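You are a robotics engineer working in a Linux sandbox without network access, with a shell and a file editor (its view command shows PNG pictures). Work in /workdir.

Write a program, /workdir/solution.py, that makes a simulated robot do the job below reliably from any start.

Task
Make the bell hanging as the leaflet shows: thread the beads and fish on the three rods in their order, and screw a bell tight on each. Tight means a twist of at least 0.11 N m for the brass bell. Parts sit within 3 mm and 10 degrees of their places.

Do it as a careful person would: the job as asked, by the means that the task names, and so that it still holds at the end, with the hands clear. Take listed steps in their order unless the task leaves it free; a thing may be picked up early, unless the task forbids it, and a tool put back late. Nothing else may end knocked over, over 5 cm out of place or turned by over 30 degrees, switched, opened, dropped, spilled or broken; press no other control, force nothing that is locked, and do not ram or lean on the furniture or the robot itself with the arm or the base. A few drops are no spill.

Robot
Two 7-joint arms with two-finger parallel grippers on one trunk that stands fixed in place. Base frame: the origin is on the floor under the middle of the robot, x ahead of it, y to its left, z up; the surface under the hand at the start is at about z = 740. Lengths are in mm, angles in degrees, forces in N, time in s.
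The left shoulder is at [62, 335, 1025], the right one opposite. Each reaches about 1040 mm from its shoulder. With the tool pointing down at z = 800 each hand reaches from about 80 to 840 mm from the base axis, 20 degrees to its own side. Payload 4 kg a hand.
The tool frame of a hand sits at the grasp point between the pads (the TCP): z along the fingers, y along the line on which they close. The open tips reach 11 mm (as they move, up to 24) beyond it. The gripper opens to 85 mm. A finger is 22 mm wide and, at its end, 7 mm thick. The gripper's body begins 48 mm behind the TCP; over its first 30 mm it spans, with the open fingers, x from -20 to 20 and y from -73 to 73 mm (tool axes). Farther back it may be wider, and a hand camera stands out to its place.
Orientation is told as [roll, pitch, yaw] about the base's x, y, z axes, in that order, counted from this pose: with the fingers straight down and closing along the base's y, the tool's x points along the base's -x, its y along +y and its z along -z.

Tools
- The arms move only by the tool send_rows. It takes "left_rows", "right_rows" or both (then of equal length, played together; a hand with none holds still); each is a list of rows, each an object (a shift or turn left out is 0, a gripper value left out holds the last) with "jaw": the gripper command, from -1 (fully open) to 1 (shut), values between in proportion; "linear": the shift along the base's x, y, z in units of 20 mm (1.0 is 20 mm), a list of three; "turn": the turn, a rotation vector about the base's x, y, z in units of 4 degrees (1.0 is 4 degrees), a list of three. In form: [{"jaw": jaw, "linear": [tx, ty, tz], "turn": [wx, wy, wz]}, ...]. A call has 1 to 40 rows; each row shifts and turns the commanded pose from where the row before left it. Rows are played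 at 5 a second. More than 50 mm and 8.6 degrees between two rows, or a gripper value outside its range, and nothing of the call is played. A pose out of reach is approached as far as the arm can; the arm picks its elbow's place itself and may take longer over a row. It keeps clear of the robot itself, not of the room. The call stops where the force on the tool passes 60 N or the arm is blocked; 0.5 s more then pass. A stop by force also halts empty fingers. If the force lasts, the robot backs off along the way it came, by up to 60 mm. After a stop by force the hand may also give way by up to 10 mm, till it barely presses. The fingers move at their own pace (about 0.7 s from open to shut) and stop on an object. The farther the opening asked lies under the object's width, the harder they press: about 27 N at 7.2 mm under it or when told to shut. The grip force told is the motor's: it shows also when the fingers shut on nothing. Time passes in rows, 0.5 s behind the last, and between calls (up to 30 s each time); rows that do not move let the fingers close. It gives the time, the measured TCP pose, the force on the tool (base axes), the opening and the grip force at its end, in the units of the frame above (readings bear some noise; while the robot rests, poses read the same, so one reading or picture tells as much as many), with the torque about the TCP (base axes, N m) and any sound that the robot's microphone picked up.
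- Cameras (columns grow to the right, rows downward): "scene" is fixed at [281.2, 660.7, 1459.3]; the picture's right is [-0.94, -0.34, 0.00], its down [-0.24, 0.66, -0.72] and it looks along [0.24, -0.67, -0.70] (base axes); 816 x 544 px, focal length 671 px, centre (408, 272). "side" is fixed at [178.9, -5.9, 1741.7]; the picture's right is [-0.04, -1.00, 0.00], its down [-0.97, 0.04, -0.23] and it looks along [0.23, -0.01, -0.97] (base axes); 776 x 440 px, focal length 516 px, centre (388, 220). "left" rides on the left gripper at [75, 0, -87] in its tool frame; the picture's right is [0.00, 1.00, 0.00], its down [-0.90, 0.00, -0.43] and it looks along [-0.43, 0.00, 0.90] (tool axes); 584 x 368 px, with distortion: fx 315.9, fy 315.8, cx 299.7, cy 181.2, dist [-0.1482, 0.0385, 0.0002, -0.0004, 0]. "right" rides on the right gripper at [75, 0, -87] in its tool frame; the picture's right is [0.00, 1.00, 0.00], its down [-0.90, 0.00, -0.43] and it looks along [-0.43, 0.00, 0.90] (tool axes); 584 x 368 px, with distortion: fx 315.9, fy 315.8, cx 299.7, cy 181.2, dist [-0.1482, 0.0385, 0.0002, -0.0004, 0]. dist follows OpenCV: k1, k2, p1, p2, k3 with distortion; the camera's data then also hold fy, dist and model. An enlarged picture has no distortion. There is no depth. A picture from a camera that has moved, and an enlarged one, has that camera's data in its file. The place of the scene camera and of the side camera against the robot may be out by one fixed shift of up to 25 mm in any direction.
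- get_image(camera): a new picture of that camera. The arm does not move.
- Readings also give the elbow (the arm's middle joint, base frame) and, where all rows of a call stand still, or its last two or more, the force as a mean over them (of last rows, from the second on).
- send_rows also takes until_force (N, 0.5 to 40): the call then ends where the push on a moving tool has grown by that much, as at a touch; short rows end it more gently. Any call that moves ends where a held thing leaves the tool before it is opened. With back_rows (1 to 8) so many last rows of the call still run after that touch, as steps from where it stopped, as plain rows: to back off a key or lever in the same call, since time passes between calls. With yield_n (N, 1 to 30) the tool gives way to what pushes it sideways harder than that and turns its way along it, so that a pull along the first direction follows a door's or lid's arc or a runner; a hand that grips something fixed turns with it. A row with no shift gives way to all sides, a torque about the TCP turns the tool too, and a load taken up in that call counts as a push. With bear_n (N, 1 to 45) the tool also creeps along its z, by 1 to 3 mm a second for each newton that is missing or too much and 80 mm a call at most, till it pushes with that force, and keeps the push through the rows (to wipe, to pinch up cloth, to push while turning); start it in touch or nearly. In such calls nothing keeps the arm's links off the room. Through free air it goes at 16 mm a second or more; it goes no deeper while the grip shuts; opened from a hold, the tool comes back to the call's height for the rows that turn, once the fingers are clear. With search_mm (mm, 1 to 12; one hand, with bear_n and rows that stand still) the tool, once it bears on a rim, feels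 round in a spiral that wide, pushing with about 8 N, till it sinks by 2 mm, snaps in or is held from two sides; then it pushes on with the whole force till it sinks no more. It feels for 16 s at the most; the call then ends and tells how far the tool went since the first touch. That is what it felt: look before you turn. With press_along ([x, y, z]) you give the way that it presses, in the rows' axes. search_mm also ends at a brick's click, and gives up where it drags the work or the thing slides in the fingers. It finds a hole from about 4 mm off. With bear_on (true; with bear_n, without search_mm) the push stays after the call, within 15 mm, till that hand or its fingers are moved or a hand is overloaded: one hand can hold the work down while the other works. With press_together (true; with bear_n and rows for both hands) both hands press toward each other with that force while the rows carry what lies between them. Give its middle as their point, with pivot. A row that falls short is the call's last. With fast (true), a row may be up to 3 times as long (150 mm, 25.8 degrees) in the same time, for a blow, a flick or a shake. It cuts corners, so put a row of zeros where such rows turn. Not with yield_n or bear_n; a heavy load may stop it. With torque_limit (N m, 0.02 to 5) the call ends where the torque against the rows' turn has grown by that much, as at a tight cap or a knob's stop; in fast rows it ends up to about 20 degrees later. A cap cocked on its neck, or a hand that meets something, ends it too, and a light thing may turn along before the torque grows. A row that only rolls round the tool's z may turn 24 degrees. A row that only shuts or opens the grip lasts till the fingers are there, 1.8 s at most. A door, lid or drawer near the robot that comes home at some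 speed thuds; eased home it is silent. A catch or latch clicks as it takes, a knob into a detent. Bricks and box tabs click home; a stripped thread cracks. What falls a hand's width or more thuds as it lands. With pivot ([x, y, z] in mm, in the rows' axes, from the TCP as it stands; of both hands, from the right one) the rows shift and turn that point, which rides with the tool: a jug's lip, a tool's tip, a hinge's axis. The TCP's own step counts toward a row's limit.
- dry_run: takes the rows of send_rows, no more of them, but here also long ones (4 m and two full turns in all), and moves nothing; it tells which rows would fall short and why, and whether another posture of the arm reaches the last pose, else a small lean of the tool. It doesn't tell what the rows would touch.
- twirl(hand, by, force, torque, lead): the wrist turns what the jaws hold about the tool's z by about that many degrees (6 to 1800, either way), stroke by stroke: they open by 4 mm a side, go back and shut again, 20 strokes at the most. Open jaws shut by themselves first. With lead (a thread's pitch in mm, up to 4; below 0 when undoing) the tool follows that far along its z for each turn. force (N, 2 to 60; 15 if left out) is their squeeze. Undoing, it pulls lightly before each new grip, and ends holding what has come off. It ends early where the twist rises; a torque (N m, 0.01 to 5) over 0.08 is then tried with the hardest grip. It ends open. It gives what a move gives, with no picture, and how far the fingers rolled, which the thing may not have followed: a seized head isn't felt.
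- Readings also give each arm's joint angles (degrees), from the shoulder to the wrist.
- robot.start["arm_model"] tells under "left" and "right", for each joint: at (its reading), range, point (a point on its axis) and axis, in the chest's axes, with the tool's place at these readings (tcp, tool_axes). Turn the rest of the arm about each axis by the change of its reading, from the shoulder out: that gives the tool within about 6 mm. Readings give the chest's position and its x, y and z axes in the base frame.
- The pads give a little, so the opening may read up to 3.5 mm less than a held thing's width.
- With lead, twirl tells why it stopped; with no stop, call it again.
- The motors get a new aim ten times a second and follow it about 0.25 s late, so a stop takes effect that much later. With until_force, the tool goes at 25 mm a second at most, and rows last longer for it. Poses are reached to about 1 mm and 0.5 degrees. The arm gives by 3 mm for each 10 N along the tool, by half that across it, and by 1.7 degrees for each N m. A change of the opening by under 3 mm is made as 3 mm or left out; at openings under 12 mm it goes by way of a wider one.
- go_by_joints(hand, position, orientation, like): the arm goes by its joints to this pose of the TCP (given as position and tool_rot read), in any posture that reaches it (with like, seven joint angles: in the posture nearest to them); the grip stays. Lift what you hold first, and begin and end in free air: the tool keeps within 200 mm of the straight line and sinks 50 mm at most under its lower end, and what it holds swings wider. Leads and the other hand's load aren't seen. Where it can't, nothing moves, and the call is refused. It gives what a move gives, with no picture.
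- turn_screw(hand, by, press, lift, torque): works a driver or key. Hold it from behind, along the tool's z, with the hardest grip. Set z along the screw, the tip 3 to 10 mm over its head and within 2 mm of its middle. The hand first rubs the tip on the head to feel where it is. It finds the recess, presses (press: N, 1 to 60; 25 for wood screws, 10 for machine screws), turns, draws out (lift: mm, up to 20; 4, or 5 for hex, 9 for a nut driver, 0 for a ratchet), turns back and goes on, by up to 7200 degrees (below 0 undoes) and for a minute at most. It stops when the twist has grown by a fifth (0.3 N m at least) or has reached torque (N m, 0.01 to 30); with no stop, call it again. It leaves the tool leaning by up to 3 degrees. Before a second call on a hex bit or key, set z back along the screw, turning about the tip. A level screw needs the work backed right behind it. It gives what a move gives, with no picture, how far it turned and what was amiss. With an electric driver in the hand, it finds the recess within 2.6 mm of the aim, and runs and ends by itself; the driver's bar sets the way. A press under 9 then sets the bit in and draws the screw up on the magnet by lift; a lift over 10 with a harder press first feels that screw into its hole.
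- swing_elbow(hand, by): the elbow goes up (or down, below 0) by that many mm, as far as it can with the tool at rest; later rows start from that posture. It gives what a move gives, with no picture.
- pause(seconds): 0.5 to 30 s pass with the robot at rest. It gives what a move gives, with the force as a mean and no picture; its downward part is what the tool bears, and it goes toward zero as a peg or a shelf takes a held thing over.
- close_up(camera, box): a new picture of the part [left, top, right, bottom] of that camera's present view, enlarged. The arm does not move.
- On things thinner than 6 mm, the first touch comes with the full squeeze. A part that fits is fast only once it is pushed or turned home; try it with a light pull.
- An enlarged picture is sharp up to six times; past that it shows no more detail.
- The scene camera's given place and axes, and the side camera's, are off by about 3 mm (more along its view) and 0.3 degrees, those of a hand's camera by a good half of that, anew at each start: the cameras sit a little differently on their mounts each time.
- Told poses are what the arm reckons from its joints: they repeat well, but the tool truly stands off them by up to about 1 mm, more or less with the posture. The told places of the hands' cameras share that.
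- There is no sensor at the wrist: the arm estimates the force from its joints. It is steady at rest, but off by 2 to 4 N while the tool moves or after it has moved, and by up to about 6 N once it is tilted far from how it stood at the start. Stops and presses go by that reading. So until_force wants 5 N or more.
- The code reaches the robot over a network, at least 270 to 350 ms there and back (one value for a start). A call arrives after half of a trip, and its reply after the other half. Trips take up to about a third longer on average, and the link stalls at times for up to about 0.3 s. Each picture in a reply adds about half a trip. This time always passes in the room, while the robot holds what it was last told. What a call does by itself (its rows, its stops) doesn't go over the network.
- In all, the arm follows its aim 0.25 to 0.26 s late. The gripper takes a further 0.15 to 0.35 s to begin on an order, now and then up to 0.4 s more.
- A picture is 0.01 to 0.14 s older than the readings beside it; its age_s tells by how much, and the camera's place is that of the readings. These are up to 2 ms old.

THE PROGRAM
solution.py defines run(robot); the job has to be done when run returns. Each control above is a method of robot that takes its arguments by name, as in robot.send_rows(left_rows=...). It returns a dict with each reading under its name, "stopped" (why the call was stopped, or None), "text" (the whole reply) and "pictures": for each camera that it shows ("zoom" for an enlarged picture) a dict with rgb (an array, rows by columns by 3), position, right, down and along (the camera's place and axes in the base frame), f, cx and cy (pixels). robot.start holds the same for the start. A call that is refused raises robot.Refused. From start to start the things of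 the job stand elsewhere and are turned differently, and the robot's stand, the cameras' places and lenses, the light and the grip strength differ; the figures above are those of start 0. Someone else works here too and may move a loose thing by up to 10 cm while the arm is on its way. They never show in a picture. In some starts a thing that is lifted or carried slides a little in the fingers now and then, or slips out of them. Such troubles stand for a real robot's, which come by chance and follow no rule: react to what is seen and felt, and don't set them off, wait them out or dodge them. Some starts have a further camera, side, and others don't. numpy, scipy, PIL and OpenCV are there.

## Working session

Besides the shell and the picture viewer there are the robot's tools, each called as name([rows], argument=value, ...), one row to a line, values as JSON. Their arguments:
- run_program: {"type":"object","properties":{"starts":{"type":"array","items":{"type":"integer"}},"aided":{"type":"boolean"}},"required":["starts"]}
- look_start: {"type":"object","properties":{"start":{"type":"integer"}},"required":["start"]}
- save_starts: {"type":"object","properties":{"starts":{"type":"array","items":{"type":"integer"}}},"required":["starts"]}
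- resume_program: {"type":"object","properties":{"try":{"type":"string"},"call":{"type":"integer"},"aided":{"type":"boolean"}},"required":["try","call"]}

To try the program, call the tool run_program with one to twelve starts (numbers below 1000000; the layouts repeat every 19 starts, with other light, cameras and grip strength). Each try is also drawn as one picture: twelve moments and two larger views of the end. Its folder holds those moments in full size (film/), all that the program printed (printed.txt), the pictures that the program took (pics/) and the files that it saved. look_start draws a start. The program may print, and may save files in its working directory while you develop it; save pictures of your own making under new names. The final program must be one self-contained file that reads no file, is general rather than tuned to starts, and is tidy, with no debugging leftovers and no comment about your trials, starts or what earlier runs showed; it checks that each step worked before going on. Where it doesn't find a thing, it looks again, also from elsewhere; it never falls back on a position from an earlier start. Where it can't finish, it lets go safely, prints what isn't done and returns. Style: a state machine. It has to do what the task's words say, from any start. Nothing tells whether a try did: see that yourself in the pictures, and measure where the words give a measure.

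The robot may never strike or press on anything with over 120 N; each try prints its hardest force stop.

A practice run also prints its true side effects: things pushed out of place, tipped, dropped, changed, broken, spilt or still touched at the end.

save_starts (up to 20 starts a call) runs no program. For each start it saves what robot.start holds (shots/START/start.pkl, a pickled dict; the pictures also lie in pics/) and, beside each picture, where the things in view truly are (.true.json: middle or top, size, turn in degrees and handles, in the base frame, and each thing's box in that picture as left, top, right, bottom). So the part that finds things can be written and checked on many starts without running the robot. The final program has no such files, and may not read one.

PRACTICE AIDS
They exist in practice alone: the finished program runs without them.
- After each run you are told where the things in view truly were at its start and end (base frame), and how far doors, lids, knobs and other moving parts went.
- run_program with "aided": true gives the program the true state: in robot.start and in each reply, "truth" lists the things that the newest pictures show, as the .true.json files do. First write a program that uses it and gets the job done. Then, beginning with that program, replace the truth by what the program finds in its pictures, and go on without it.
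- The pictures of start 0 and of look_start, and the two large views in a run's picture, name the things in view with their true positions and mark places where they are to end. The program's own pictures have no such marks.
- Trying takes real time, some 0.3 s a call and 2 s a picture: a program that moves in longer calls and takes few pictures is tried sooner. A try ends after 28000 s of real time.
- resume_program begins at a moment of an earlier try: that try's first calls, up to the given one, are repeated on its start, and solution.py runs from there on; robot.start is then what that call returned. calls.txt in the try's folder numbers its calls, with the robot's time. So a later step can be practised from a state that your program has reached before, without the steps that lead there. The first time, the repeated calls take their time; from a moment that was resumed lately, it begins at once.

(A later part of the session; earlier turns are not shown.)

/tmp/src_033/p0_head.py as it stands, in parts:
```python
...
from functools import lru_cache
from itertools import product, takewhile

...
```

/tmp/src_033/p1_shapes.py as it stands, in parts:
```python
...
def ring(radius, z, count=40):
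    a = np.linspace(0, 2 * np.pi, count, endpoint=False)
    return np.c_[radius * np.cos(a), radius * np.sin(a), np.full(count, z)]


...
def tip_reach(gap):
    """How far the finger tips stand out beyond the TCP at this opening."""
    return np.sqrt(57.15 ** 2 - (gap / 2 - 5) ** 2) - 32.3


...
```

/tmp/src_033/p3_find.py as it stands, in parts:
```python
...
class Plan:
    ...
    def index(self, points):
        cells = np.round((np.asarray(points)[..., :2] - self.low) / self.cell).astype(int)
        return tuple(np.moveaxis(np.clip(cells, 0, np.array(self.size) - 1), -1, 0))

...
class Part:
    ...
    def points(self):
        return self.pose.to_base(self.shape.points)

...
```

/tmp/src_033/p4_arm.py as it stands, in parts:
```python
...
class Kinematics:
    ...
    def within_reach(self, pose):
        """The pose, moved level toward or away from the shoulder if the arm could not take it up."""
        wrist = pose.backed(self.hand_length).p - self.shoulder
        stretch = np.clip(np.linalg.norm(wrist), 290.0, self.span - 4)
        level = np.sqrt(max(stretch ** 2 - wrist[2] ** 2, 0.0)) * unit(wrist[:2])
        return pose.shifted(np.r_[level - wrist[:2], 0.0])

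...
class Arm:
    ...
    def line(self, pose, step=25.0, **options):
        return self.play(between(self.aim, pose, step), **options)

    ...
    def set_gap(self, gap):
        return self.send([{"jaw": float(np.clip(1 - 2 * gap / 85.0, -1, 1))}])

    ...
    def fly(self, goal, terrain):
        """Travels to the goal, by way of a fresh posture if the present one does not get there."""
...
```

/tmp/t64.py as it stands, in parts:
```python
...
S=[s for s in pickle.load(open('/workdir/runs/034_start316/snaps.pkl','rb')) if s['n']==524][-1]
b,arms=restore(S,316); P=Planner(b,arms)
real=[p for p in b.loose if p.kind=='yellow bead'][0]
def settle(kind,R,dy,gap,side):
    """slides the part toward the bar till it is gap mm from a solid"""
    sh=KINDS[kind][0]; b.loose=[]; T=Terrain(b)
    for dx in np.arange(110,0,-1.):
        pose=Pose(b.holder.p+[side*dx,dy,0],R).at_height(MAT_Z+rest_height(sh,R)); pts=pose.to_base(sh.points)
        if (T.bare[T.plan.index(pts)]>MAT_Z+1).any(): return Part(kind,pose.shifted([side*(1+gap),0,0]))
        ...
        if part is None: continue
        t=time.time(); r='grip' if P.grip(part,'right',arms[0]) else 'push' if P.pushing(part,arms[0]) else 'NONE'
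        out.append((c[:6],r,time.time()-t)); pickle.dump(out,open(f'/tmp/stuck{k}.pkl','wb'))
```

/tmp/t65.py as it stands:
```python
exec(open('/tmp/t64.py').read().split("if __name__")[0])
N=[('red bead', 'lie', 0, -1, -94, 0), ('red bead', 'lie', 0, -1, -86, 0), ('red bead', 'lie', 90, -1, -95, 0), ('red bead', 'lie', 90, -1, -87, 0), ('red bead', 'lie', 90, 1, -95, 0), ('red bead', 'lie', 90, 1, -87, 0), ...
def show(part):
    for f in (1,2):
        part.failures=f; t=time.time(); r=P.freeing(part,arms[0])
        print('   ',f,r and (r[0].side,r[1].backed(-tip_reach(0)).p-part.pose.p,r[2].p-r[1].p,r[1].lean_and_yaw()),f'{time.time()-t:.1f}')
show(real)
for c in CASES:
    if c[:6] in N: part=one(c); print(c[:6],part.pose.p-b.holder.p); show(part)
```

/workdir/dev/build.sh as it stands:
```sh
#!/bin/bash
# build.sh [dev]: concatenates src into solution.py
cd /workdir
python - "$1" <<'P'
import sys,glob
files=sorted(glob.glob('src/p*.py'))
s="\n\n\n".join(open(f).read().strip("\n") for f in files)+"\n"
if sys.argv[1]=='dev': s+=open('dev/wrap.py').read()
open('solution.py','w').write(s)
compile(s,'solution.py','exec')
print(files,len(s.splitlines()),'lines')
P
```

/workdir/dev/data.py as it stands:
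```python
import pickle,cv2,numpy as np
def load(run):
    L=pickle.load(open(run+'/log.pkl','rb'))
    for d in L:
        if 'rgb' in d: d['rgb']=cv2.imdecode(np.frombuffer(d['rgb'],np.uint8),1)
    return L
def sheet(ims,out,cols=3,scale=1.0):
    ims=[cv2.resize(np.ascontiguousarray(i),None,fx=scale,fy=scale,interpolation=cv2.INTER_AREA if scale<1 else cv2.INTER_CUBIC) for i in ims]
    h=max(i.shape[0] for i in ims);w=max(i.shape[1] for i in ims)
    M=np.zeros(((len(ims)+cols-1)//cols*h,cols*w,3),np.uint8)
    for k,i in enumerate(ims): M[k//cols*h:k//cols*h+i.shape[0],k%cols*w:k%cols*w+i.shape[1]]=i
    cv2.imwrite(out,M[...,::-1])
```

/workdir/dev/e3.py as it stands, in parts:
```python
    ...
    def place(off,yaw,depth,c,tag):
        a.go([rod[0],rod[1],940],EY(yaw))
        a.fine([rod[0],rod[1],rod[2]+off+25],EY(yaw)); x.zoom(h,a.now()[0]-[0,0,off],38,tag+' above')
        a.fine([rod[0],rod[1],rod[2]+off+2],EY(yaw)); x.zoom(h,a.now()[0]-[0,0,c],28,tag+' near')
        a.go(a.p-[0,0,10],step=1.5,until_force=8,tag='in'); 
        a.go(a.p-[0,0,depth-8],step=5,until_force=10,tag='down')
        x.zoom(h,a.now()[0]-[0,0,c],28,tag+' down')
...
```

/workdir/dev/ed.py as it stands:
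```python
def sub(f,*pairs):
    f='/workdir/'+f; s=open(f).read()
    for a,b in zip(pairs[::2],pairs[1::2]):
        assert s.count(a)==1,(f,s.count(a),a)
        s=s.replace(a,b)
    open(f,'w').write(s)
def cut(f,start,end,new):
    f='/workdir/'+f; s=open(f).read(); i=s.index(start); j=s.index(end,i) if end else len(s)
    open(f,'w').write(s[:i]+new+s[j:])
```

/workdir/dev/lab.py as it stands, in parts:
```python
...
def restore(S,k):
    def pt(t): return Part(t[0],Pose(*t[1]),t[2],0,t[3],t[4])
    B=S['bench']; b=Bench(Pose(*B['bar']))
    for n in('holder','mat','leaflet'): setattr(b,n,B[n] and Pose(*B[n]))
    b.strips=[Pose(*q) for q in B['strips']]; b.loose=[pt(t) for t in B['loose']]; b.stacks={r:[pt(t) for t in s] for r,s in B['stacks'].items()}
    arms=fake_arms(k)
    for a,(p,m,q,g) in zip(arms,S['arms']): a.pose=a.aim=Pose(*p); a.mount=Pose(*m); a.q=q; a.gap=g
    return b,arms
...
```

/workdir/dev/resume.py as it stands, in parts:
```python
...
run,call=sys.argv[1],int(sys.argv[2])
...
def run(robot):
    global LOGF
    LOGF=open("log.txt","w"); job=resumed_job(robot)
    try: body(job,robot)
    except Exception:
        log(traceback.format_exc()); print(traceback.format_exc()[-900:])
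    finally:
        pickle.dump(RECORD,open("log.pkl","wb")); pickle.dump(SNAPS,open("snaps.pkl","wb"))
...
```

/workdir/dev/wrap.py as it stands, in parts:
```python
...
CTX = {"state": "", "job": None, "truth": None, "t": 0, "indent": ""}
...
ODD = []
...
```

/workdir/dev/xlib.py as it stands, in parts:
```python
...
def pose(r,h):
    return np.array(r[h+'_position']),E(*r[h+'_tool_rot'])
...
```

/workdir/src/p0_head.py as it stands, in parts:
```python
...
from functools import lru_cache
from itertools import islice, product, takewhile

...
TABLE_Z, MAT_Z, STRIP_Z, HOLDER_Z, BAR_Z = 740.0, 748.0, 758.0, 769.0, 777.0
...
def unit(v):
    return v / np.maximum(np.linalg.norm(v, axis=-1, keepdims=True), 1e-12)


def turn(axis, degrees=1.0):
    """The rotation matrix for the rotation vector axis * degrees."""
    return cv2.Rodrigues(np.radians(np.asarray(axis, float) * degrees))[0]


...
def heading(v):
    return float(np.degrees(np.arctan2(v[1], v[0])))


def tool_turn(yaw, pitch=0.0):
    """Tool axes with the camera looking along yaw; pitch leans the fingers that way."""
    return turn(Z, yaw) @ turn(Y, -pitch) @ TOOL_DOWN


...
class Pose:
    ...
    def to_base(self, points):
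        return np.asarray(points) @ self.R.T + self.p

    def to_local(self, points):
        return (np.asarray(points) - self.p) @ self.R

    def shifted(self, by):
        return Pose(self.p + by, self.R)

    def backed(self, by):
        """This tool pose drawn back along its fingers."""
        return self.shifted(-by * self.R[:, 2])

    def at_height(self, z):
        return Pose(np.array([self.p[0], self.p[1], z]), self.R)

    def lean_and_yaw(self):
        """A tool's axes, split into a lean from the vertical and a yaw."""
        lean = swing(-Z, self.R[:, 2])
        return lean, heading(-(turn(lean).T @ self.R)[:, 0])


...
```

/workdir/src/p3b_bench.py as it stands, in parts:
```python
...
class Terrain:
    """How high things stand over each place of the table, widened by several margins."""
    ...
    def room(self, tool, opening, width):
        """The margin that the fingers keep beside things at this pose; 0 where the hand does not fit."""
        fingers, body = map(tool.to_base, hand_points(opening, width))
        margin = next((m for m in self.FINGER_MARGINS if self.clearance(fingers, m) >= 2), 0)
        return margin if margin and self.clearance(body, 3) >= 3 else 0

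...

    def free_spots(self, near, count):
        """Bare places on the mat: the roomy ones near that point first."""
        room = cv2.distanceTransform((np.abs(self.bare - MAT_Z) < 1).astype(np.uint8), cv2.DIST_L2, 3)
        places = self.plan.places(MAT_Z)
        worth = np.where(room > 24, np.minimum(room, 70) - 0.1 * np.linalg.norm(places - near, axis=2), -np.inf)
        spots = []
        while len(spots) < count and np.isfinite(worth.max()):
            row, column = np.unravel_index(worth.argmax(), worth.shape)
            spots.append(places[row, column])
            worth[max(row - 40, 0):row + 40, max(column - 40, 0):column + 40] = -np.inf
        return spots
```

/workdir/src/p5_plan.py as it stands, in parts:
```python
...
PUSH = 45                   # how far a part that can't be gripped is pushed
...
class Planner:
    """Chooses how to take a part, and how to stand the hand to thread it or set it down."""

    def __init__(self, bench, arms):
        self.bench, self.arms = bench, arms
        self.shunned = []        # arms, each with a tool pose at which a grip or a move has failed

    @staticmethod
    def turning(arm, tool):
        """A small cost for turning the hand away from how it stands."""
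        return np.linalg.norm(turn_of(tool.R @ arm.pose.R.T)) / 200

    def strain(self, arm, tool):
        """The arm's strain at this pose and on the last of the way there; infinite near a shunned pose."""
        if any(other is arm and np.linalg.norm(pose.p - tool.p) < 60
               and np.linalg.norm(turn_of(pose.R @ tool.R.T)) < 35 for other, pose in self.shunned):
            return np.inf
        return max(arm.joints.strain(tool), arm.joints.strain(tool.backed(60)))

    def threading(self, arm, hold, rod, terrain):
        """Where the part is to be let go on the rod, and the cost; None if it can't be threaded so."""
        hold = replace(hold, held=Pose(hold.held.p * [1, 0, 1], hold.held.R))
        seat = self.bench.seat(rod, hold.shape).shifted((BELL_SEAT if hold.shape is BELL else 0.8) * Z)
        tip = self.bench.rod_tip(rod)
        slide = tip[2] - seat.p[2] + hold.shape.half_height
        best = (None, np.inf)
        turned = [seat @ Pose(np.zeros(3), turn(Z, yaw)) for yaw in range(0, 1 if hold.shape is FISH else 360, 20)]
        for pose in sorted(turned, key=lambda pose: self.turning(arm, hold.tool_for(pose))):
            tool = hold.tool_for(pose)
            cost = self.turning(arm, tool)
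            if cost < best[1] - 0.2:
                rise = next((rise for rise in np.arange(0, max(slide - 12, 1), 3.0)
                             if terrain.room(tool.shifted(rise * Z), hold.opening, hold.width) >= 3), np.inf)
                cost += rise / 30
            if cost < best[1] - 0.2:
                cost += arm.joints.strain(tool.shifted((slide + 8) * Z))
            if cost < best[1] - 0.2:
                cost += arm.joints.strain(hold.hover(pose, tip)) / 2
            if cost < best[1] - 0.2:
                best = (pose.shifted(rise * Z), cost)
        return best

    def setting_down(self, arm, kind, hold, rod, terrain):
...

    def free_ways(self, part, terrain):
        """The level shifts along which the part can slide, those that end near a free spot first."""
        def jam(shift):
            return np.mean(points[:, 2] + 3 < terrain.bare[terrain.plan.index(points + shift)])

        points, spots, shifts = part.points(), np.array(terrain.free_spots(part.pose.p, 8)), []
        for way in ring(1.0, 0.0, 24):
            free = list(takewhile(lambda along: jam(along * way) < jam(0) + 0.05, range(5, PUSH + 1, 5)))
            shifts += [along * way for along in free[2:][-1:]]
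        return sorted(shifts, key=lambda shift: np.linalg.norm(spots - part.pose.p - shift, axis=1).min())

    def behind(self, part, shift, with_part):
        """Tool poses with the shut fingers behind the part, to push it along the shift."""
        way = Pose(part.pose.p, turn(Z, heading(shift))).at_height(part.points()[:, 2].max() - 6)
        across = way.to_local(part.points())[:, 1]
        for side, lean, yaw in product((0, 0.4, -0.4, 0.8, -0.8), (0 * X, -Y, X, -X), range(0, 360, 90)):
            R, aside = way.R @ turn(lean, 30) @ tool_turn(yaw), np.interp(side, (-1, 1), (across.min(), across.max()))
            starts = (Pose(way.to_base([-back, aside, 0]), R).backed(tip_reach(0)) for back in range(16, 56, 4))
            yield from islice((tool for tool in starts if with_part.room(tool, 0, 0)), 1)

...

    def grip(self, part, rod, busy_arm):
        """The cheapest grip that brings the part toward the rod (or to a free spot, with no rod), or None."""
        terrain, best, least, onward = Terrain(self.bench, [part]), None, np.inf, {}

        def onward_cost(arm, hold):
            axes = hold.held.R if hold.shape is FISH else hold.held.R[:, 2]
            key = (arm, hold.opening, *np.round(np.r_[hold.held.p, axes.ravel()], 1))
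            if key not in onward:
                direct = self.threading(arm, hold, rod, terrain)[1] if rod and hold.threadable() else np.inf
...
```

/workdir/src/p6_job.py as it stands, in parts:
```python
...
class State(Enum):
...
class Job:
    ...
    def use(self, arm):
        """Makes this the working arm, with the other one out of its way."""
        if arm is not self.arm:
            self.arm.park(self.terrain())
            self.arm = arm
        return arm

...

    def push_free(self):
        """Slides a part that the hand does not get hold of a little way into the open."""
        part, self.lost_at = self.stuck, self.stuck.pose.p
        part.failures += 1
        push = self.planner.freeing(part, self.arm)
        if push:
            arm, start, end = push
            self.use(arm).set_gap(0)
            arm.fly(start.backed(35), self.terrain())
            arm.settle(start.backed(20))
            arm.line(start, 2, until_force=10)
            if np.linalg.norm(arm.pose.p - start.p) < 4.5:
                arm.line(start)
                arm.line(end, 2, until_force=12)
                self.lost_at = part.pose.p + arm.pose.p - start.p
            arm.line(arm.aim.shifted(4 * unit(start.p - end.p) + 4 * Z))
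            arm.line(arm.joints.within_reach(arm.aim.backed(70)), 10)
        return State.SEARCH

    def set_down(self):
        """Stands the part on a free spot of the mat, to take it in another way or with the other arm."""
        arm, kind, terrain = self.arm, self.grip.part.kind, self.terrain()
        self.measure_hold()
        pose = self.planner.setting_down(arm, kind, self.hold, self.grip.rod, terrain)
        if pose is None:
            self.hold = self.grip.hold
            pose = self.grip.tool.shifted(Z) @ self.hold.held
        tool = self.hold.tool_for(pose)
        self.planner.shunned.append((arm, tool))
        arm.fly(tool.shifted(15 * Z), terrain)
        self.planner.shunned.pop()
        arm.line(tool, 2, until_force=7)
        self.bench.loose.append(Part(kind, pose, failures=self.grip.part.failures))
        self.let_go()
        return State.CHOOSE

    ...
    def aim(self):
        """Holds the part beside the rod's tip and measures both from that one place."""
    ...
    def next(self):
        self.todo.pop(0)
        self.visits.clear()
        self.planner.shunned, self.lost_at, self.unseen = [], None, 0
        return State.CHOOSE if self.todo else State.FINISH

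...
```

```bash
cd /workdir; python - <<'P'
import sys; sys.path.insert(0,'dev')
from ed import *
cut('src/p5_plan.py','    def behind(self','    def grip(self','''    @staticmethod
    def behind(part, shift, terrain):
        """Tool poses with the shut fingers behind the part, to push it along the shift; the squarest first."""
        way = Pose(part.pose.p, turn(Z, heading(shift))).at_height(part.points()[:, 2].max() - 5)
        across = way.to_local(part.points())[:, 1]
        asides = np.interp((0, 0.4, -0.4, 0.8, -0.8), (-1, 1), (across.min(), across.max()))
        for aside, lean, yaw in [*product(asides, (0 * X, -Y, X, -X), range(0, 360, 90)),
                                 *product((across.max() + 1, across.min() - 1, across.max() + 5, across.min() - 5),
                                          [0 * X], (90, 270))]:
            R = way.R @ turn(lean, 30) @ tool_turn(yaw)
            starts = (Pose(way.to_base([-back, aside, 0]), R).backed(tip_reach(0)) for back in range(16, 56, 4))
            start = next((tool for tool in starts if terrain.room(tool, 0, 0)), None)
            if start and all(terrain.room(start.backed(back), 0, 0) for back in (15, 35)):
                yield start

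    def pushing(self, part, busy_arm):
        """The arm, and its tool poses from and to which the shut fingers push the part into the open, or None."""
        with_part, terrain = Terrain(self.bench), Terrain(self.bench, [part])
        for shift in self.free_ways(part, terrain):
            for start in self.behind(part, shift, with_part):
                path = [start.shifted(along * (shift + 4 * unit(shift))) for along in (0.25, 0.5, 0.75, 1)]
                for arm in sorted(self.arms, key=lambda arm: arm is not busy_arm):
                    if (all(terrain.room(tool, 0, 0) for tool in path)
                            and self.strain(arm, start) + arm.joints.strain(path[-1]) < 4):
                        return arm, start, path[-1]
        return None

''')
sub('src/p0_head.py','from itertools import islice, product, takewhile','from itertools import product, takewhile')
cut('src/p6_job.py','    def push_free(self','    def set_down(self','''    def push_free(self):
        """Pushes a part that the hand does not get hold of a little way into the open."""
        part, self.lost_at = self.stuck, self.stuck.pose.p
        part.failures += 1
        push = self.planner.pushing(part, self.arm)
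        if push:
            arm, start, end = push
            self.use(arm).set_gap(0)
            arm.fly(start.backed(35), self.terrain())
            arm.settle(start.backed(25))
            if not arm.line(arm.aim.backed(-25), 4, until_force=10):
                arm.line(arm.aim.shifted(end.p - start.p), 3, until_force=8)
                self.lost_at = part.pose.p + arm.pose.p - start.p
            arm.line(arm.aim.shifted(4 * unit(start.p - end.p)))
            arm.line(arm.joints.within_reach(arm.aim.backed(70)), 10)
        return State.SEARCH

''')
P
sed -i 's/for f in (1,2):/for f in (1,):/; s/P.freeing/P.pushing/' /tmp/t65.py; echo 'b.loose=[real]; print([tuple(s[:2].round().astype(int).tolist()) for s in P.free_ways(real,Terrain(b,[real]))])' >> /tmp/t65.py; python /tmp/t65.py 2>&1 | sed 's/array//g' | cut -c1-200
```

```text
    1 ('left', ([  2.27, -21.78,   5.66]), ([-12.  ,  20.78,   0.  ]), (([ 15.  , -25.98,   0.  ]), -150.00000000000003)) 3.7
('red bead', 'stand', 0, -1, -87, 0) [-31.  -87.  -12.5]
    1 ('left', ([-15.47,  28.  ,   3.5 ]), ([  0., -49.,   0.]), (([ 0., -0.,  0.]), -1.2722218725854067e-14)) 3.1
('red bead', 'stand', 0, -1, -95, 0) [-31.  -95.  -12.5]
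    1 ('left', ([-15.47,  28.  ,   3.5 ]), ([  0., -49.,   0.]), (([ 0., -0.,  0.]), -1.2722218725854067e-14)) 4.1
('red bead', 'stand', 0, 1, -87, 0) [ 32.  -87.  -12.5]
    1 ('left', ([15.47, 24.  ,  3.5 ]), ([  0., -49.,   0.]), (([ 0., -0.,  0.]), -1.2722218725854067e-14)) 1.6
('red bead', 'stand', 0, 1, -95, 0) [ 32.  -95.  -12.5]
    1 ('left', ([15.47, 24.  ,  3.5 ]), ([  0., -49.,   0.]), (([ 0., -0.,  0.]), -1.2722218725854067e-14)) 1.5
('red bead', 'lie', 0, -1, -86, 0) [-31.   -86.   -10.53]
    1 ('left', ([-15.47,  24.  ,   5.47]), ([  0., -49.,   0.]), (([ 0., -0.,  0.]), -1.2722218725854067e-14)) 3.2
('red bead', 'lie', 0, -1, -94, 0) [-31.   -94.   -10.53]
    1 ('left', ([-15.47,  24.  ,   5.47]), ([  0., -49.,   0.]), (([ 0., -0.,  0.]), -1.2722218725854067e-14)) 3.9
('red bead', 'lie', 90, -1, -87, 0) [-29.   -87.   -10.53]
    1 None 3.3
('red bead', 'lie', 90, -1, -95, 0) [-29.   -95.   -10.53]
    1 None 4.3
('red bead', 'lie', 90, 1, -87, 0) [ 30.   -87.   -10.53]
    1 None 3.3
('red bead', 'lie', 90, 1, -95, 0) [ 30.   -95.   -10.53]
    1 None 4.0
[(-39, -22), (-32, -32), (-43, -12), (-45, 0), (-43, 12), (-23, -39), (-39, 23), (-12, -43), (0, -45), (-32, 32), (4, -14), (-10, 17)]
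```

```bash
cd /workdir; cat > /tmp/t66.py <<'P'
exec(open('/tmp/t64.py').read().split("if __name__")[0])
b.loose=[Part(*t[:1],Pose(*t[1])) for t in S['bench']['loose']]; real=[p for p in b.loose if p.kind=='yellow bead'][0]
W,T=Terrain(b),Terrain(b,[real])
for shift in P.free_ways(real,T):
    st=list(P.behind(real,shift,W)); print(shift,len(st))
    for s in st[:4]:
        path=[s.shifted(a*(shift+4*unit(shift))) for a in (.25,.5,.75,1)]
        print('    ',s.p-real.pose.p,s.lean_and_yaw(),[T.room(t,0,0) for t in path],[round(a.joints.strain(s),1) for a in arms])
P
python /tmp/t66.py | cut -c1-200
```

```text
[-38.97  22.5    0.  ] 0
[-43.47  11.65   0.  ] 0
[-43.47 -11.65   0.  ] 0
[-45.   0.   0.] 0
[-31.82  31.82   0.  ] 0
[-38.97 -22.5    0.  ] 0
[-31.82 -31.82   0.  ] 0
[-10.    17.32   0.  ] 4
     [ -8.4  -27.94  26.99] (array([ 15.  , -25.98,   0.  ]), -150.00000000000003) [3, 5, 5, 5] [np.float64(0.5), np.float64(4.7)]
     [ -8.4  -27.94  26.99] (array([ 15.  , -25.98,   0.  ]), 29.99999999999998) [3, 5, 5, 5] [0.0, np.float64(6.9)]
     [  0.   -32.33  30.29] (array([ 0., -0.,  0.]), -150.00000000000003) [3, 5, 5, 5] [0.0, 0.0]
     [  0.   -32.33  30.29] (array([ 0., -0.,  0.]), 29.99999999999998) [3, 5, 5, 5] [0.0, np.float64(1.9)]
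[-22.5  -38.97   0.  ] 0
[-11.65 -43.47   0.  ] 0
[  3.88 -14.49   0.  ] 34
     [-12.42  46.36  30.29] (array([ 0., -0.,  0.]), 14.99999999999997) [0, 0, 0, 0] [0.0, np.float64(0.3)]
     [-12.42  46.36  30.29] (array([ 0., -0.,  0.]), -165.00000000000003) [0, 0, 0, 0] [0.0, 0.0]
     [-16.65  62.12  26.99] (array([-28.98,  -7.76,   0.  ]), 14.99999999999997) [0, 0, 0, 0] [np.float64(1.0), 0.0]
     [-16.65  62.12  26.99] (array([-28.98,  -7.76,   0.  ]), -165.00000000000003) [0, 0, 0, 0] [np.float64(1.0), 0.0]
[ -0. -45.   0.] 8
     [-21.2   24.    26.99] (array([ -0., -30.,   0.]), -90.00000000000001) [5, 5, 5, 5] [np.float64(2.2), np.float64(0.8)]
     [-21.2   20.    26.99] (array([ -0., -30.,   0.]), -1.2722218725854067e-14) [5, 5, 5, 5] [0.0, np.float64(0.8)]
     [-21.2   24.    26.99] (array([ -0., -30.,   0.]), 89.99999999999999) [5, 5, 5, 5] [0.0, np.float64(2.4)]
     [-21.2   20.    26.99] (array([ -0., -30.,   0.]), 180.0) [5, 5, 5, 5] [np.float64(0.5), np.float64(2.4)]
```

```bash
cd /workdir; python - <<'P'
import sys; sys.path.insert(0,'dev')
from ed import *
sub('src/p3b_bench.py','''    def free_spots(self, near, count):
        """Bare places on the mat: the roomy ones near that point first."""
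        room = cv2.distanceTransform((np.abs(self.bare - MAT_Z) < 1).astype(np.uint8), cv2.DIST_L2, 3)
        places = self.plan.places(MAT_Z)
''','''    def bare_mat(self):
        """How far the bare mat reaches round each place."""
        return cv2.distanceTransform((np.abs(self.bare - MAT_Z) < 1).astype(np.uint8), cv2.DIST_L2, 3)

    def free_spots(self, near, count):
        """Bare places on the mat: the roomy ones near that point first."""
        room, places = self.bare_mat(), self.plan.places(MAT_Z)
''')
cut('src/p5_plan.py','    def free_ways(self','    def pushing(self','''    @staticmethod
    def free_ways(part, terrain):
        """The level shifts along which the part can slide, those that end in the open or toward it first."""
        def jam(shift):
            return np.mean(points[:, 2] + 3 < terrain.bare[terrain.plan.index(points + shift)])

        def cost(shift):
            end = part.pose.p + shift
            return np.linalg.norm(spots - end, axis=1).min() - 5 * min(room[terrain.plan.index(end)], 35)

        points, shifts = part.points(), []
        room, spots = terrain.bare_mat(), np.array(terrain.free_spots(part.pose.p, 8))
        for way in ring(1.0, 0.0, 24):
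            free = list(takewhile(lambda along: jam(along * way) < jam(0) + 0.05, range(5, PUSH + 1, 5)))
            shifts += [along * way for along in free[2:][-1:]]
        return sorted(shifts, key=cost)

    @staticmethod
    def behind(part, shift, terrain):
        """Tool poses with the shut fingers behind the part, to push it along the shift; the glancing ones last."""
        way = Pose(part.pose.p, turn(Z, heading(shift))).at_height(part.points()[:, 2].max() - 5)
        across = way.to_local(part.points())[:, 1]
        square = np.interp((0, 0.4, -0.4, 0.8, -0.8), (-1, 1), (across.min(), across.max()))
        glancing = [aside for out in (2, 5, 8) for aside in (across.max() + out, across.min() - out)]
        for aside, lean, yaw in (*product(square, (0 * X, -Y, X, -X), range(0, 360, 90)),
                                 *product(glancing, [0 * X], (90, 270))):
            R = way.R @ turn(lean, 30) @ tool_turn(yaw)
            starts = (Pose(way.to_base([-back, aside, 0]), R).backed(tip_reach(0)) for back in range(16, 56, 4))
            start = next((tool for tool in starts if terrain.room(tool, 0, 0)), None)
            if start and all(terrain.room(start.backed(back), 0, 0) for back in (15, 35)):
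                yield start

''')
P
grep -n "def index" -A6 src/p3_find.py; sed -i '$d' /tmp/t65.py; python /tmp/t65.py 2>&1 | sed 's/array//g' | cut -c1-120; awk 'length>120{print FILENAME": "FNR}' src/*.py
```

```text
55:    def index(self, points):
56-        cells = np.round((np.asarray(points)[..., :2] - self.low) / self.cell).astype(int)
57-        return tuple(np.moveaxis(np.clip(cells, 0, np.array(self.size) - 1), -1, 0))
58-
59-    def footprint(self, points):
60-        mask = np.zeros(self.size, np.uint8)
61-        corners = (points[:, 1::-1] - self.low[::-1]) / self.cell
    1 ('right', ([-8.88, 24.  ,  5.66]), ([  0., -49.,   0.]), (([ -0., -30.,   0.]), -90.00000000000001)) 2.8
('red bead', 'stand', 0, -1, -87, 0) [-31.  -87.  -12.5]
    1 ('left', ([-15.47,  28.  ,   3.5 ]), ([  0., -49.,   0.]), (([ 0., -0.,  0.]), -1.2722218725854067e-14)) 2.0
('red bead', 'stand', 0, -1, -95, 0) [-31.  -95.  -12.5]
    1 ('left', ([-15.47,  28.  ,   3.5 ]), ([  0., -49.,   0.]), (([ 0., -0.,  0.]), -1.2722218725854067e-14)) 2.4
('red bead', 'stand', 0, 1, -87, 0) [ 32.  -87.  -12.5]
    1 ('left', ([15.47, 24.  ,  3.5 ]), ([  0., -49.,   0.]), (([ 0., -0.,  0.]), -1.2722218725854067e-14)) 2.3
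('red bead', 'stand', 0, 1, -95, 0) [ 32.  -95.  -12.5]
    1 ('left', ([15.47, 24.  ,  3.5 ]), ([  0., -49.,   0.]), (([ 0., -0.,  0.]), -1.2722218725854067e-14)) 2.2
('red bead', 'lie', 0, -1, -86, 0) [-31.   -86.   -10.53]
    1 ('left', ([-15.47,  24.  ,   5.47]), ([  0., -49.,   0.]), (([ 0., -0.,  0.]), -1.2722218725854067e-14)) 2.4
('red bead', 'lie', 0, -1, -94, 0) [-31.   -94.   -10.53]
    1 ('left', ([-15.47,  24.  ,   5.47]), ([  0., -49.,   0.]), (([ 0., -0.,  0.]), -1.2722218725854067e-14)) 4.0
('red bead', 'lie', 90, -1, -87, 0) [-29.   -87.   -10.53]
    1 ('left', ([-16.5 ,  24.  ,   5.47]), ([  0., -49.,   0.]), (([ 0., -0.,  0.]), -1.2722218725854067e-14)) 3.4
('red bead', 'lie', 90, -1, -95, 0) [-29.   -95.   -10.53]
    1 ('left', ([-16.5 ,  24.  ,   5.47]), ([  0., -49.,   0.]), (([ 0., -0.,  0.]), -1.2722218725854067e-14)) 3.5
('red bead', 'lie', 90, 1, -87, 0) [ 30.   -87.   -10.53]
    1 ('left', ([16.5 , 28.  ,  5.47]), ([  0., -49.,   0.]), (([ 0., -0.,  0.]), -1.2722218725854067e-14)) 3.2
('red bead', 'lie', 90, 1, -95, 0) [ 30.   -95.   -10.53]
    1 ('left', ([16.5 , 28.  ,  5.47]), ([  0., -49.,   0.]), (([ 0., -0.,  0.]), -1.2722218725854067e-14)) 3.0
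```

```bash
cd /workdir; cat > /tmp/hook3.py <<'P'

def body(job, robot):
    part = [p for p in job.bench.loose if p.kind == "yellow bead"][0]
    arm = job.use(job.arms[0]); arm.set_gap(0)
    s0 = Pose(np.array([392., -99, 758 + 23.6]), tool_turn(0))
    arm.fly(s0.backed(35), job.terrain()); arm.line(s0, 4); arm.line(s0.shifted(np.array([8., 2, 0])), 1.5, until_force=6)
    arm.line(arm.aim.shifted(-5 * X)); arm.line(arm.aim.backed(70), 10)
    job.lost_at = part.pose.p
    def truth(): print([(t["centre"], t["yaw"], t["tilt"]) for t in CTX["truth"] if t["name"].startswith("yellow") and t["centre"][2] < 775 or t["name"] == "hanging bar"])
    job.visits[State.SEARCH] = 1; job.search(); truth()
    se = job.search
    def search():
        r = se(); truth(); return r
    job.search = search
    job.ready = lambda: State.CHOOSE
    job.next = lambda: State.FINISH
    job.report = lambda: print(ODD)
    job.run()
P
python dev/resume.py 034_start316 524 /tmp/hook3.py
```

```text
['src/p0_head.py', 'src/p1_shapes.py', 'src/p2_vision.py', 'src/p3_find.py', 'src/p3b_bench.py', 'src/p4_arm.py', 'src/p5_plan.py', 'src/p6_job.py'] 2335 lines
```

resume_program(try="034_start316", call=524, aided=true)

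```text
start 316: the program ran to its end; ended at 1582 s after 313 calls; force stops 0; side effects: none; picture: runs/038_start316/film.png
truly, at the start (base frame, mm): red barrel bead middle [320.0, -195.0, 756.0], turned -90.0 degrees; green fish middle [229.0, -87.0, 751.0], turned -27.0 degrees; yellow barrel bead middle [575.0, 242.0, 756.0], turned 92.0 degrees; yellow barrel bead middle [333.0, -127.0, 756.0], turned -7.0 degrees; orange fish middle [345.0, 330.0, 762.0], turned 2.0 degrees; white barrel bead middle [423.0, -159.0, 756.0], turned -147.0 degrees; blue fish middle [353.0, -86.0, 762.0], turned -176.0 degrees; red barrel bead middle [253.0, 28.0, 756.0], turned -75.0 degrees; red barrel bead middle [311.0, -29.0, 756.0], turned -21.0 degrees; green fish middle [518.0, -84.0, 762.0], turned -84.0 degrees; yellow barrel bead middle [564.0, -17.0, 756.0], turned 30.0 degrees; brass bell middle [307.0, -298.0, 768.0], turned 41.0 degrees; brass bell middle [369.0, -178.0, 768.0], turned 75.0 degrees; brass bell middle [549.0, -282.0, 768.0], turned -19.0 degrees; hanging bar middle [450.0, 10.0, 825.0], turned -90.0 degrees; bell hanging leaflet middle [744.0, 71.0, 873.0], turned -80.0 degrees
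truly, at the end (base frame, mm): red barrel bead middle [450.0, -83.0, 785.0], turned -80.0 degrees; green fish middle [451.0, -88.0, 808.0], turned -89.0 degrees; yellow barrel bead middle [450.0, 97.0, 831.0], turned 108.0 degrees; yellow barrel bead middle [451.0, -83.0, 831.0], turned 133.0 degrees; red barrel bead middle [253.0, 28.0, 756.0], turned -75.0 degrees; red barrel bead middle [450.0, 97.0, 785.0], turned -13.0 degrees; green fish middle [451.0, 91.0, 808.0], turned -87.0 degrees; brass bell middle [307.0, -298.0, 768.0], turned 41.0 degrees; brass bell middle [344.0, -113.0, 768.0], turned 86.0 degrees; brass bell middle [549.0, -282.0, 768.0], turned -19.0 degrees; bell peg strip middle [415.0, -280.0, 757.0], turned -90.0 degrees; fish peg strip middle [415.0, 210.0, 763.0], turned -90.0 degrees
[([417.0, -83.0, 758.0], -123.0, 84), ([450.0, 7.0, 825.0], -90.0, 0)]
[([419.0, -93.0, 759.0], -119.0, 53), ([450.0, 7.0, 825.0], -90.0, 0)]
[([419.0, -93.0, 759.0], -119.0, 53), ([450.0, 7.0, 825.0], -90.0, 0)]
[([419.0, -100.0, 759.0], -123.0, 53), ([450.0, 7.0, 825.0], -90.0, 0)]
[([419.0, -110.0, 758.0], 146.0, 84), ([450.0, 7.0, 825.0], -90.0, 0)]
[([419.0, -111.0, 758.0], 146.0, 84), ([450.0, 7.0, 825.0], -90.0, 0)]
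[([426.0, -132.0, 758.0], 161.0, 84), ([450.0, 7.0, 825.0], -90.0, 0)]
[([426.0, -132.0, 758.0], 161.0, 84), ([450.0, 7.0, 825.0], -90.0, 0)]
[([425.0, -134.0, 758.0], 132.0, 96), ([450.0, 7.0, 825.0], -90.0, 0)]
['8:search>choose', '8:choose>push_free', '8:push_free>search', '8:search>choose', '8:choose>push_free', '8:push_free>search', '8:search>choose', '8:choose>push_free', '8:push_free>search', '8:search>choose', '8:choose>push_free', '8:push_free>search', '8:search>choose', '8:choose>push_free', '8:push_free>search', '8:search>choose', '8:choose>push_free', '8:push_free>search', '8:search>choose', '8:look>choose', '8:grasp>set_down', '8:set_down!Dropped', '8:search>choose', '8:choose>push_free', '8:push_free>search', '8:search>choose', '8:aim>set_down', '8:aim>set_down']
```

```bash
cd /workdir; cut -c1-220 runs/038_start316/log.txt | grep -v "^    loose\|!! " | sed -n 1,75p; cat > /tmp/t67.py <<'P'
exec(open('/workdir/dev/lab.py').read())
for S in pickle.load(open('/workdir/runs/038_start316/snaps.pkl','rb')):
    if S['state']=='push_free':
        b,arms=restore(S,316); P=Planner(b,arms); part=[p for p in b.loose if p.kind=='yellow bead'][0]
        r=P.pushing(part,arms[S['arm']=='right'])
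        print(S['n'],part.pose.p,part.pose.R[:,2],'|',r and (r[0].side,r[1].backed(-tip_reach(0)).p-part.pose.p,r[2].p-r[1].p,r[1].lean_and_yaw()[0],round(r[1].lean_and_yaw()[1])))
P
python /tmp/t67.py | sed 's/array//g'
```

```text
SEARCH #533 t=959 ('yellow bead', 'right')
CHOOSE #549 t=985 ('yellow bead', 'right')
PUSH_FREE #549 t=985 
    settle calls 3 err(tool) [-0.1  0.4 -0.8] aim [ 0.2 -0.5 -1.5] turn [ 0.1 -0.3 -0.1]
SEARCH #559 t=1013 ('yellow bead', 'right')
CHOOSE #573 t=1032 ('yellow bead', 'right')
PUSH_FREE #573 t=1032 
    settle calls 3 err(tool) [-0.5 -0.1  0.5] aim [ 1.3  0.1 -0.4] turn [0.2 0.  0.1]
SEARCH #583 t=1059 ('yellow bead', 'right')
CHOOSE #597 t=1078 ('yellow bead', 'right')
PUSH_FREE #597 t=1078 
    settle calls 2 err(tool) [-0.3 -0.  -0. ] aim [ 0.3  1.2 -0.5] turn [ 0.   0.1 -0. ]
SEARCH #606 t=1108 ('yellow bead', 'right')
CHOOSE #621 t=1129 ('yellow bead', 'right')
PUSH_FREE #621 t=1129 
    settle calls 1 err(tool) [0.1 0.1 0.3] aim [0. 0. 0.] turn [-0.1 -0.1  0.3]
SEARCH #629 t=1161 ('yellow bead', 'right')
CHOOSE #643 t=1181 ('yellow bead', 'right')
PUSH_FREE #643 t=1181 
    settle calls 3 err(tool) [-0.6 -0.3  0.6] aim [ 1.1  0.7 -1.2] turn [-0.1 -0.2  0.3]
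    stop send_rows #651 stopped in row 7 (right hand): the force on the tool changed by as much as was asked; the commanded pose now l [406.9 -99.  789.9]   [-1.1  2.   2.3] {} 
SEARCH #653 t=1209 ('yellow bead', 'right')
CHOOSE #668 t=1234 ('yellow bead', 'right')
PUSH_FREE #668 t=1234 
    settle calls 3 err(tool) [0.2 0.3 0.6] aim [ 0.3 -0.7 -1. ] turn [ 0.1 -0.2  0.2]
    stop send_rows #676 stopped in row 15 (right hand): the force on the tool changed by as much as was asked; the commanded pose now  [ 405.6 -121.9  787.2]   [-1.7  3.3  2.6] {} 
SEARCH #678 t=1264 ('yellow bead', 'right')
CHOOSE #692 t=1288 ('yellow bead', 'right')
    yellow bead [ 424.9 -131.7  758.9] tilt 87 yaw -33 sh 0.83  -> left right cost 23.8 lean 17 yaw 57 slant 70 w 21+7 cpu 5.5
LOOK #692 t=1288 
CHOOSE #703 t=1317 ('yellow bead', 'right')
    bell [ 368.7 -177.8  770.6] tilt 1 yaw 5 sh 0.54  -> right None cost 10.2 lean 1 yaw -85 slant 0 w 33+11 cpu 7.4
LOOK #703 t=1317 
    bell [ 369.  -178.   768.2] tilt 1 yaw -4 sh 0.80 | true d=[-0.   0.   0.2] yaw 75.0 tilt 0 -> right None cost 9.1 lean 1 yaw -79 slant 0 w 33+11 cpu 4.6
GRASP #713 t=1351 
    fit v48 bell [ 368.9 -177.7  768.6] tilt 0 yaw -4 sh 0.81 moved [-0.1  0.3  0.4] | true d=[-0.1  0.3  0.6] yaw 75.0 tilt 0
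SET_DOWN #721 t=1367 
    hold v49 gap 33.3 held [-0.9  0.1 22.1] d [-0.9  0.1 -1.5] dturn [-0.3  0.9  0. ] slant 1 sh 0.79 | true d=[-0.7  0.5  0.9] yaw 75.0 tilt 0
    stop send_rows #724 stopped in row 7 (right hand): the held thing left the tool; the commanded pose is now the measured one [336.3 -78.6 840.5]   [0.5 1.  1.1] {} 
    EXC Dropped 
SEARCH #724 t=1371 ('yellow bead', 'right')
CHOOSE #731 t=1382 ('yellow bead', 'right')
PUSH_FREE #731 t=1382 
    settle calls 2 err(tool) [ 0.4 -0.2 -0.2] aim [-0.3  0.2 -0.1] turn [ 0.1  0.1 -0.1]
    stop send_rows #738 stopped in row 11 (right hand): the force on the tool changed by as much as was asked; the commanded pose now  [ 419.2 -128.4  792.7]   [0.4 1.9 0.9] {} 
SEARCH #740 t=1404 ('yellow bead', 'right')
CHOOSE #754 t=1422 ('yellow bead', 'right')
    yellow bead [ 424.6 -133.5  758.8] tilt 93 yaw -35 sh 0.73  -> right right cost 28.7 lean 5 yaw -125 slant 90 w 21+11 cpu 5.0
LOOK #754 t=1422 
    yellow bead [ 425.  -133.5  759. ] tilt 98 yaw -34 sh 0.94 | true d=[-0.   0.5  1. ] yaw 132.0 tilt 96 -> right right cost 28.5 lean 5 yaw -123 slant 80 w 21+11 cpu 7.4
GRASP #762 t=1441 
    fit v61 yellow bead [ 425.2 -133.3  758.9] tilt 98 yaw -34 sh 0.38 moved [ 0.2  0.1 -0. ] | true d=[0.2 0.7 0.9] yaw 132.0 tilt 96
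AIM #770 t=1460 
SET_DOWN #770 t=1460 
    hold v62 gap 20.0 held [ 3.7  0.  22.5] d [-2.3  0.   2.9] dturn [ 0.  -5.1  0.1] slant 85 sh 0.39 | true d=[-1.4 -1.2 -2.1] yaw 133.0 tilt 96
CHOOSE #776 t=1473 ('yellow bead', 'right')
    yellow bead [329.9  80.9 759. ] tilt 90 yaw -30 sh 0.00  -> right right cost 15.1 lean 20 yaw -120 slant 70 w 21+11 cpu 1.6
LOOK #776 t=1473 
    yellow bead [330.6  82.8 758.2] tilt 85 yaw 147 sh 0.91 | true d=[-0.4 -0.2  0.2] yaw 133.0 tilt 96 -> right right cost 15.4 lean 15 yaw -123 slant 70 w 21+11 cpu 5.5
GRASP #786 t=1498 
    fit v66 yellow bead [330.5  82.7 758.3] tilt 85 yaw 147 sh 0.91 moved [-0.1 -0.1  0.1] | true d=[-0.5 -0.3  0.3] yaw 133.0 tilt 96
AIM #794 t=1514 
SET_DOWN #794 t=1514 
    hold v67 gap 20.3 held [-0.6  0.1 21.7] d [-0.6  0.1  0.6] dturn [ 0.  -0.3  0.1] slant 70 sh 0.84 | true d=[-0.1  0.2  0.5] yaw 133.0 tilt 96
CHOOSE #800 t=1527 ('yellow bead', 'right')
    yellow bead [ 389.9 -181.1  760.4] tilt 15 yaw -150 sh 0.00  -> right right cost 1.4 lean 15 yaw -60 slant 0 w 21+11 cpu 0.7
LOOK #800 t=1527 
    yellow bead [ 391.4 -183.1  756.7] tilt 0 yaw 0 sh 0.80  -> right right cost 0.2 lean 0 yaw -60 slant 0 w 21+11 cpu 3.7
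GRASP #808 t=1540 
    fit v71 yellow bead [ 391.4 -183.   756.9] tilt 0 yaw 0 sh 0.76 moved [-0.   0.1  0.2] 
AIM #816 t=1555 
    hold v73 gap 20.0 held [-0.3  0.  19.4] d [-0.3  0.  -0.2] dturn [-0.   0.8  0. ] slant 1 sh 0.83 | true d=[ 0.2  0.6 -0.4] yaw 134.0 tilt 179
    rod right [450.3 -82.8 848.2] d [0.5 0.2 0.2]
THREAD #820 t=1559 
    settle calls 3 err(tool) [ 0.2 -0.4  0.4] aim [-0.5 -0.9  0. ] turn [-0.1  0.2  0.1]
549 [417.   -82.89 758.14] [ 0.82 -0.57 -0.08] | ('right', ([-8.9 , 24.  ,  5.66]), ([  0., -49.,   0.]), ([ -0., -30.,   0.]), -90)
573 [418.29 -92.75 759.19] [-0.76  0.2   0.61] | ('right', ([-16.17,  28.  ,   6.24]), ([  0., -49.,   0.]), ([ 0., -0.,  0.]), 0)
597 [418.74 -92.87 759.42] [-0.77  0.2   0.61] | ('right', ([-16.17,  28.  ,   6.25]), ([  0., -49.,   0.]), ([ 0., -0.,  0.]), 0)
621 [ 417.99 -100.08  759.49] [ 0.87 -0.38  0.32] | ('right', ([-2.95, 21.49,  6.06]), ([-12.68, -47.33,   0.  ]), ([ -7.76, -28.98,   0.  ]), -15)
643 [ 418.71 -110.37  759.05] [ 0.73  0.68 -0.08] | ('right', ([ 0.  , 24.  ,  5.66]), ([  0., -49.,   0.]), ([ -0., -30.,   0.]), -90)
668 [ 417.59 -110.26  756.02] [ 0.74  0.67 -0.07] | ('right', ([ 0.  , 28.  ,  5.64]), ([  0., -49.,   0.]), ([ -0., -30.,   0.]), -90)
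731 [ 426.37 -131.45  758.66] [ 0.56  0.83 -0.04] | ('right', ([-8.98, 28.  ,  5.56]), ([  0., -49.,   0.]), ([ 0., -0.,  0.]), 0)
```

```bash
cd /workdir; python - <<'P'
import sys; sys.path.insert(0,'dev')
from ed import *
sub('src/p5_plan.py','''    def behind(part, shift, terrain):
        """Tool poses with the shut fingers behind the part, to push it along the shift; the glancing ones last."""
        way = Pose(part.pose.p, turn(Z, heading(shift))).at_height(part.points()[:, 2].max() - 5)
''','''    def behind(part, shift, depth, terrain):
        """Tool poses from which the shut fingers push the part along the shift, that deep under its top."""
        way = Pose(part.pose.p, turn(Z, heading(shift))).at_height(part.points()[:, 2].max() - depth)
''','''            starts = (Pose(way.to_base([-back, aside, 0]), R).backed(tip_reach(0)) for back in range(16, 56, 4))
''','''            rise = np.abs(R[2, :2]) @ (11, 7)       # of the tips' highest corner over their middle
            starts = (Pose(way.to_base([-back, aside, -rise]), R).backed(tip_reach(0)) for back in range(16, 56, 4))
''','''        for shift in self.free_ways(part, terrain):
            for start in self.behind(part, shift, with_part):
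''','''        for depth, shift in product((9, 5, 2), self.free_ways(part, terrain)):
            for start in self.behind(part, shift, depth, with_part):
''')
P
python /tmp/t67.py | sed 's/array//g'; export OMP_NUM_THREADS=1; sed -i "s/r='grip' if P.grip(part,'right',arms\[0\]) else 'push' if P.pushing(part,arms\[0\]) else 'NONE'/q=None if P.grip(part,'right',arms[0]) else P.pushing(part,arms[0]) or 0; r='grip' if q is None else 'NONE' if q==0 else 'push%d'%round(part.points()[:,2].max()-q[1].backed(-tip_reach(0)).p[2]-np.abs(q[1].R[2,:2])@(11,7))/" /tmp/t64.py; (timeout 500 python /tmp/t64.py 0 & timeout 500 python /tmp/t64.py 1; wait) >/dev/null; python - <<'P'
import pickle,collections
D=pickle.load(open('/tmp/stuck0.pkl','rb'))+pickle.load(open('/tmp/stuck1.pkl','rb'))
print(len(D),sorted(collections.Counter((*c[:2],r) for c,r,t in D if r!='grip').items()), max(t for *_,t in D))
print(sorted(c for c,r,t in D if r in('NONE','push2')))
P
```

```text
549 [417.   -82.89 758.14] [ 0.82 -0.57 -0.08] | ('right', ([-13.12,  28.  ,   1.66]), ([  0., -49.,   0.]), ([ 0., -0.,  0.]), 0)
573 [418.29 -92.75 759.19] [-0.76  0.2   0.61] | ('right', ([-16.17,  28.  ,   2.24]), ([  0., -49.,   0.]), ([ 0., -0.,  0.]), 0)
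597 [418.74 -92.87 759.42] [-0.77  0.2   0.61] | ('right', ([-16.17,  28.  ,   2.25]), ([  0., -49.,   0.]), ([ 0., -0.,  0.]), 0)
621 [ 417.99 -100.08  759.49] [ 0.87 -0.38  0.32] | ('right', ([-12.98,  28.  ,   2.06]), ([  0., -49.,   0.]), ([ 0., -0.,  0.]), 0)
643 [ 418.71 -110.37  759.05] [ 0.73  0.68 -0.08] | ('right', ([ 0.  , 24.  , -1.84]), ([  0., -49.,   0.]), ([ -0., -30.,   0.]), -90)
668 [ 417.59 -110.26  756.02] [ 0.74  0.67 -0.07] | ('right', ([ 0.  , 28.  , -1.86]), ([  0., -49.,   0.]), ([ -0., -30.,   0.]), -90)
731 [ 426.37 -131.45  758.66] [ 0.56  0.83 -0.04] | ('right', ([-8.98, 28.  ,  1.56]), ([  0., -49.,   0.]), ([ 0., -0.,  0.]), 0)
229 [(('bell', 'down', 'push9'), 1), (('blue fish', 'lie', 'push9'), 15), (('blue fish', 'stand', 'push9'), 14), (('red bead', 'lie', 'push9'), 36), (('red bead', 'stand', 'push5'), 4), (('red bead', 'stand', 'push9'), 4)] 20.355310916900635
[]
```

```bash
cd /workdir; python dev/resume.py 034_start316 524 /tmp/hook3.py
```

```text
['src/p0_head.py', 'src/p1_shapes.py', 'src/p2_vision.py', 'src/p3_find.py', 'src/p3b_bench.py', 'src/p4_arm.py', 'src/p5_plan.py', 'src/p6_job.py'] 2336 lines
```

resume_program(try="034_start316", call=524, aided=true)

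```text
start 316: the program ran to its end; ended at 1132 s after 109 calls; force stops 0; side effects: none; picture: runs/039_start316/film.png
truly, at the start (base frame, mm): red barrel bead middle [320.0, -195.0, 756.0], turned -90.0 degrees; green fish middle [229.0, -87.0, 751.0], turned -27.0 degrees; yellow barrel bead middle [575.0, 242.0, 756.0], turned 92.0 degrees; yellow barrel bead middle [333.0, -127.0, 756.0], turned -7.0 degrees; orange fish middle [345.0, 330.0, 762.0], turned 2.0 degrees; white barrel bead middle [423.0, -159.0, 756.0], turned -147.0 degrees; blue fish middle [353.0, -86.0, 762.0], turned -176.0 degrees; red barrel bead middle [253.0, 28.0, 756.0], turned -75.0 degrees; red barrel bead middle [311.0, -29.0, 756.0], turned -21.0 degrees; green fish middle [518.0, -84.0, 762.0], turned -84.0 degrees; yellow barrel bead middle [564.0, -17.0, 756.0], turned 30.0 degrees; brass bell middle [307.0, -298.0, 768.0], turned 41.0 degrees; brass bell middle [369.0, -178.0, 768.0], turned 75.0 degrees; brass bell middle [549.0, -282.0, 768.0], turned -19.0 degrees; hanging bar middle [450.0, 10.0, 825.0], turned -90.0 degrees; bell hanging leaflet middle [744.0, 71.0, 873.0], turned -80.0 degrees
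truly, at the end (base frame, mm): red barrel bead middle [450.0, -83.0, 785.0], turned -80.0 degrees; green fish middle [451.0, -88.0, 808.0], turned -89.0 degrees; yellow barrel bead middle [450.0, 97.0, 831.0], turned 108.0 degrees; yellow barrel bead middle [451.0, -83.0, 831.0], turned 171.0 degrees; orange fish middle [451.0, 1.0, 808.0], turned -86.0 degrees; red barrel bead middle [253.0, 28.0, 756.0], turned -75.0 degrees; red barrel bead middle [450.0, 97.0, 785.0], turned -13.0 degrees; green fish middle [451.0, 91.0, 808.0], turned -87.0 degrees; yellow barrel bead middle [450.0, 7.0, 785.0], turned 37.0 degrees; brass bell middle [307.0, -298.0, 768.0], turned 41.0 degrees; brass bell middle [369.0, -178.0, 768.0], turned 75.0 degrees; brass bell middle [549.0, -282.0, 768.0], turned -19.0 degrees; bell peg strip middle [415.0, -280.0, 757.0], turned -90.0 degrees; fish peg strip middle [415.0, 210.0, 763.0], turned -90.0 degrees
[([417.0, -83.0, 758.0], -123.0, 84), ([450.0, 7.0, 825.0], -90.0, 0)]
[([422.0, -121.0, 758.0], -82.0, 88), ([450.0, 7.0, 825.0], -90.0, 0)]
['8:search>choose', '8:choose>push_free', '8:push_free>search', '8:search>choose', '8:aim>set_down']
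```

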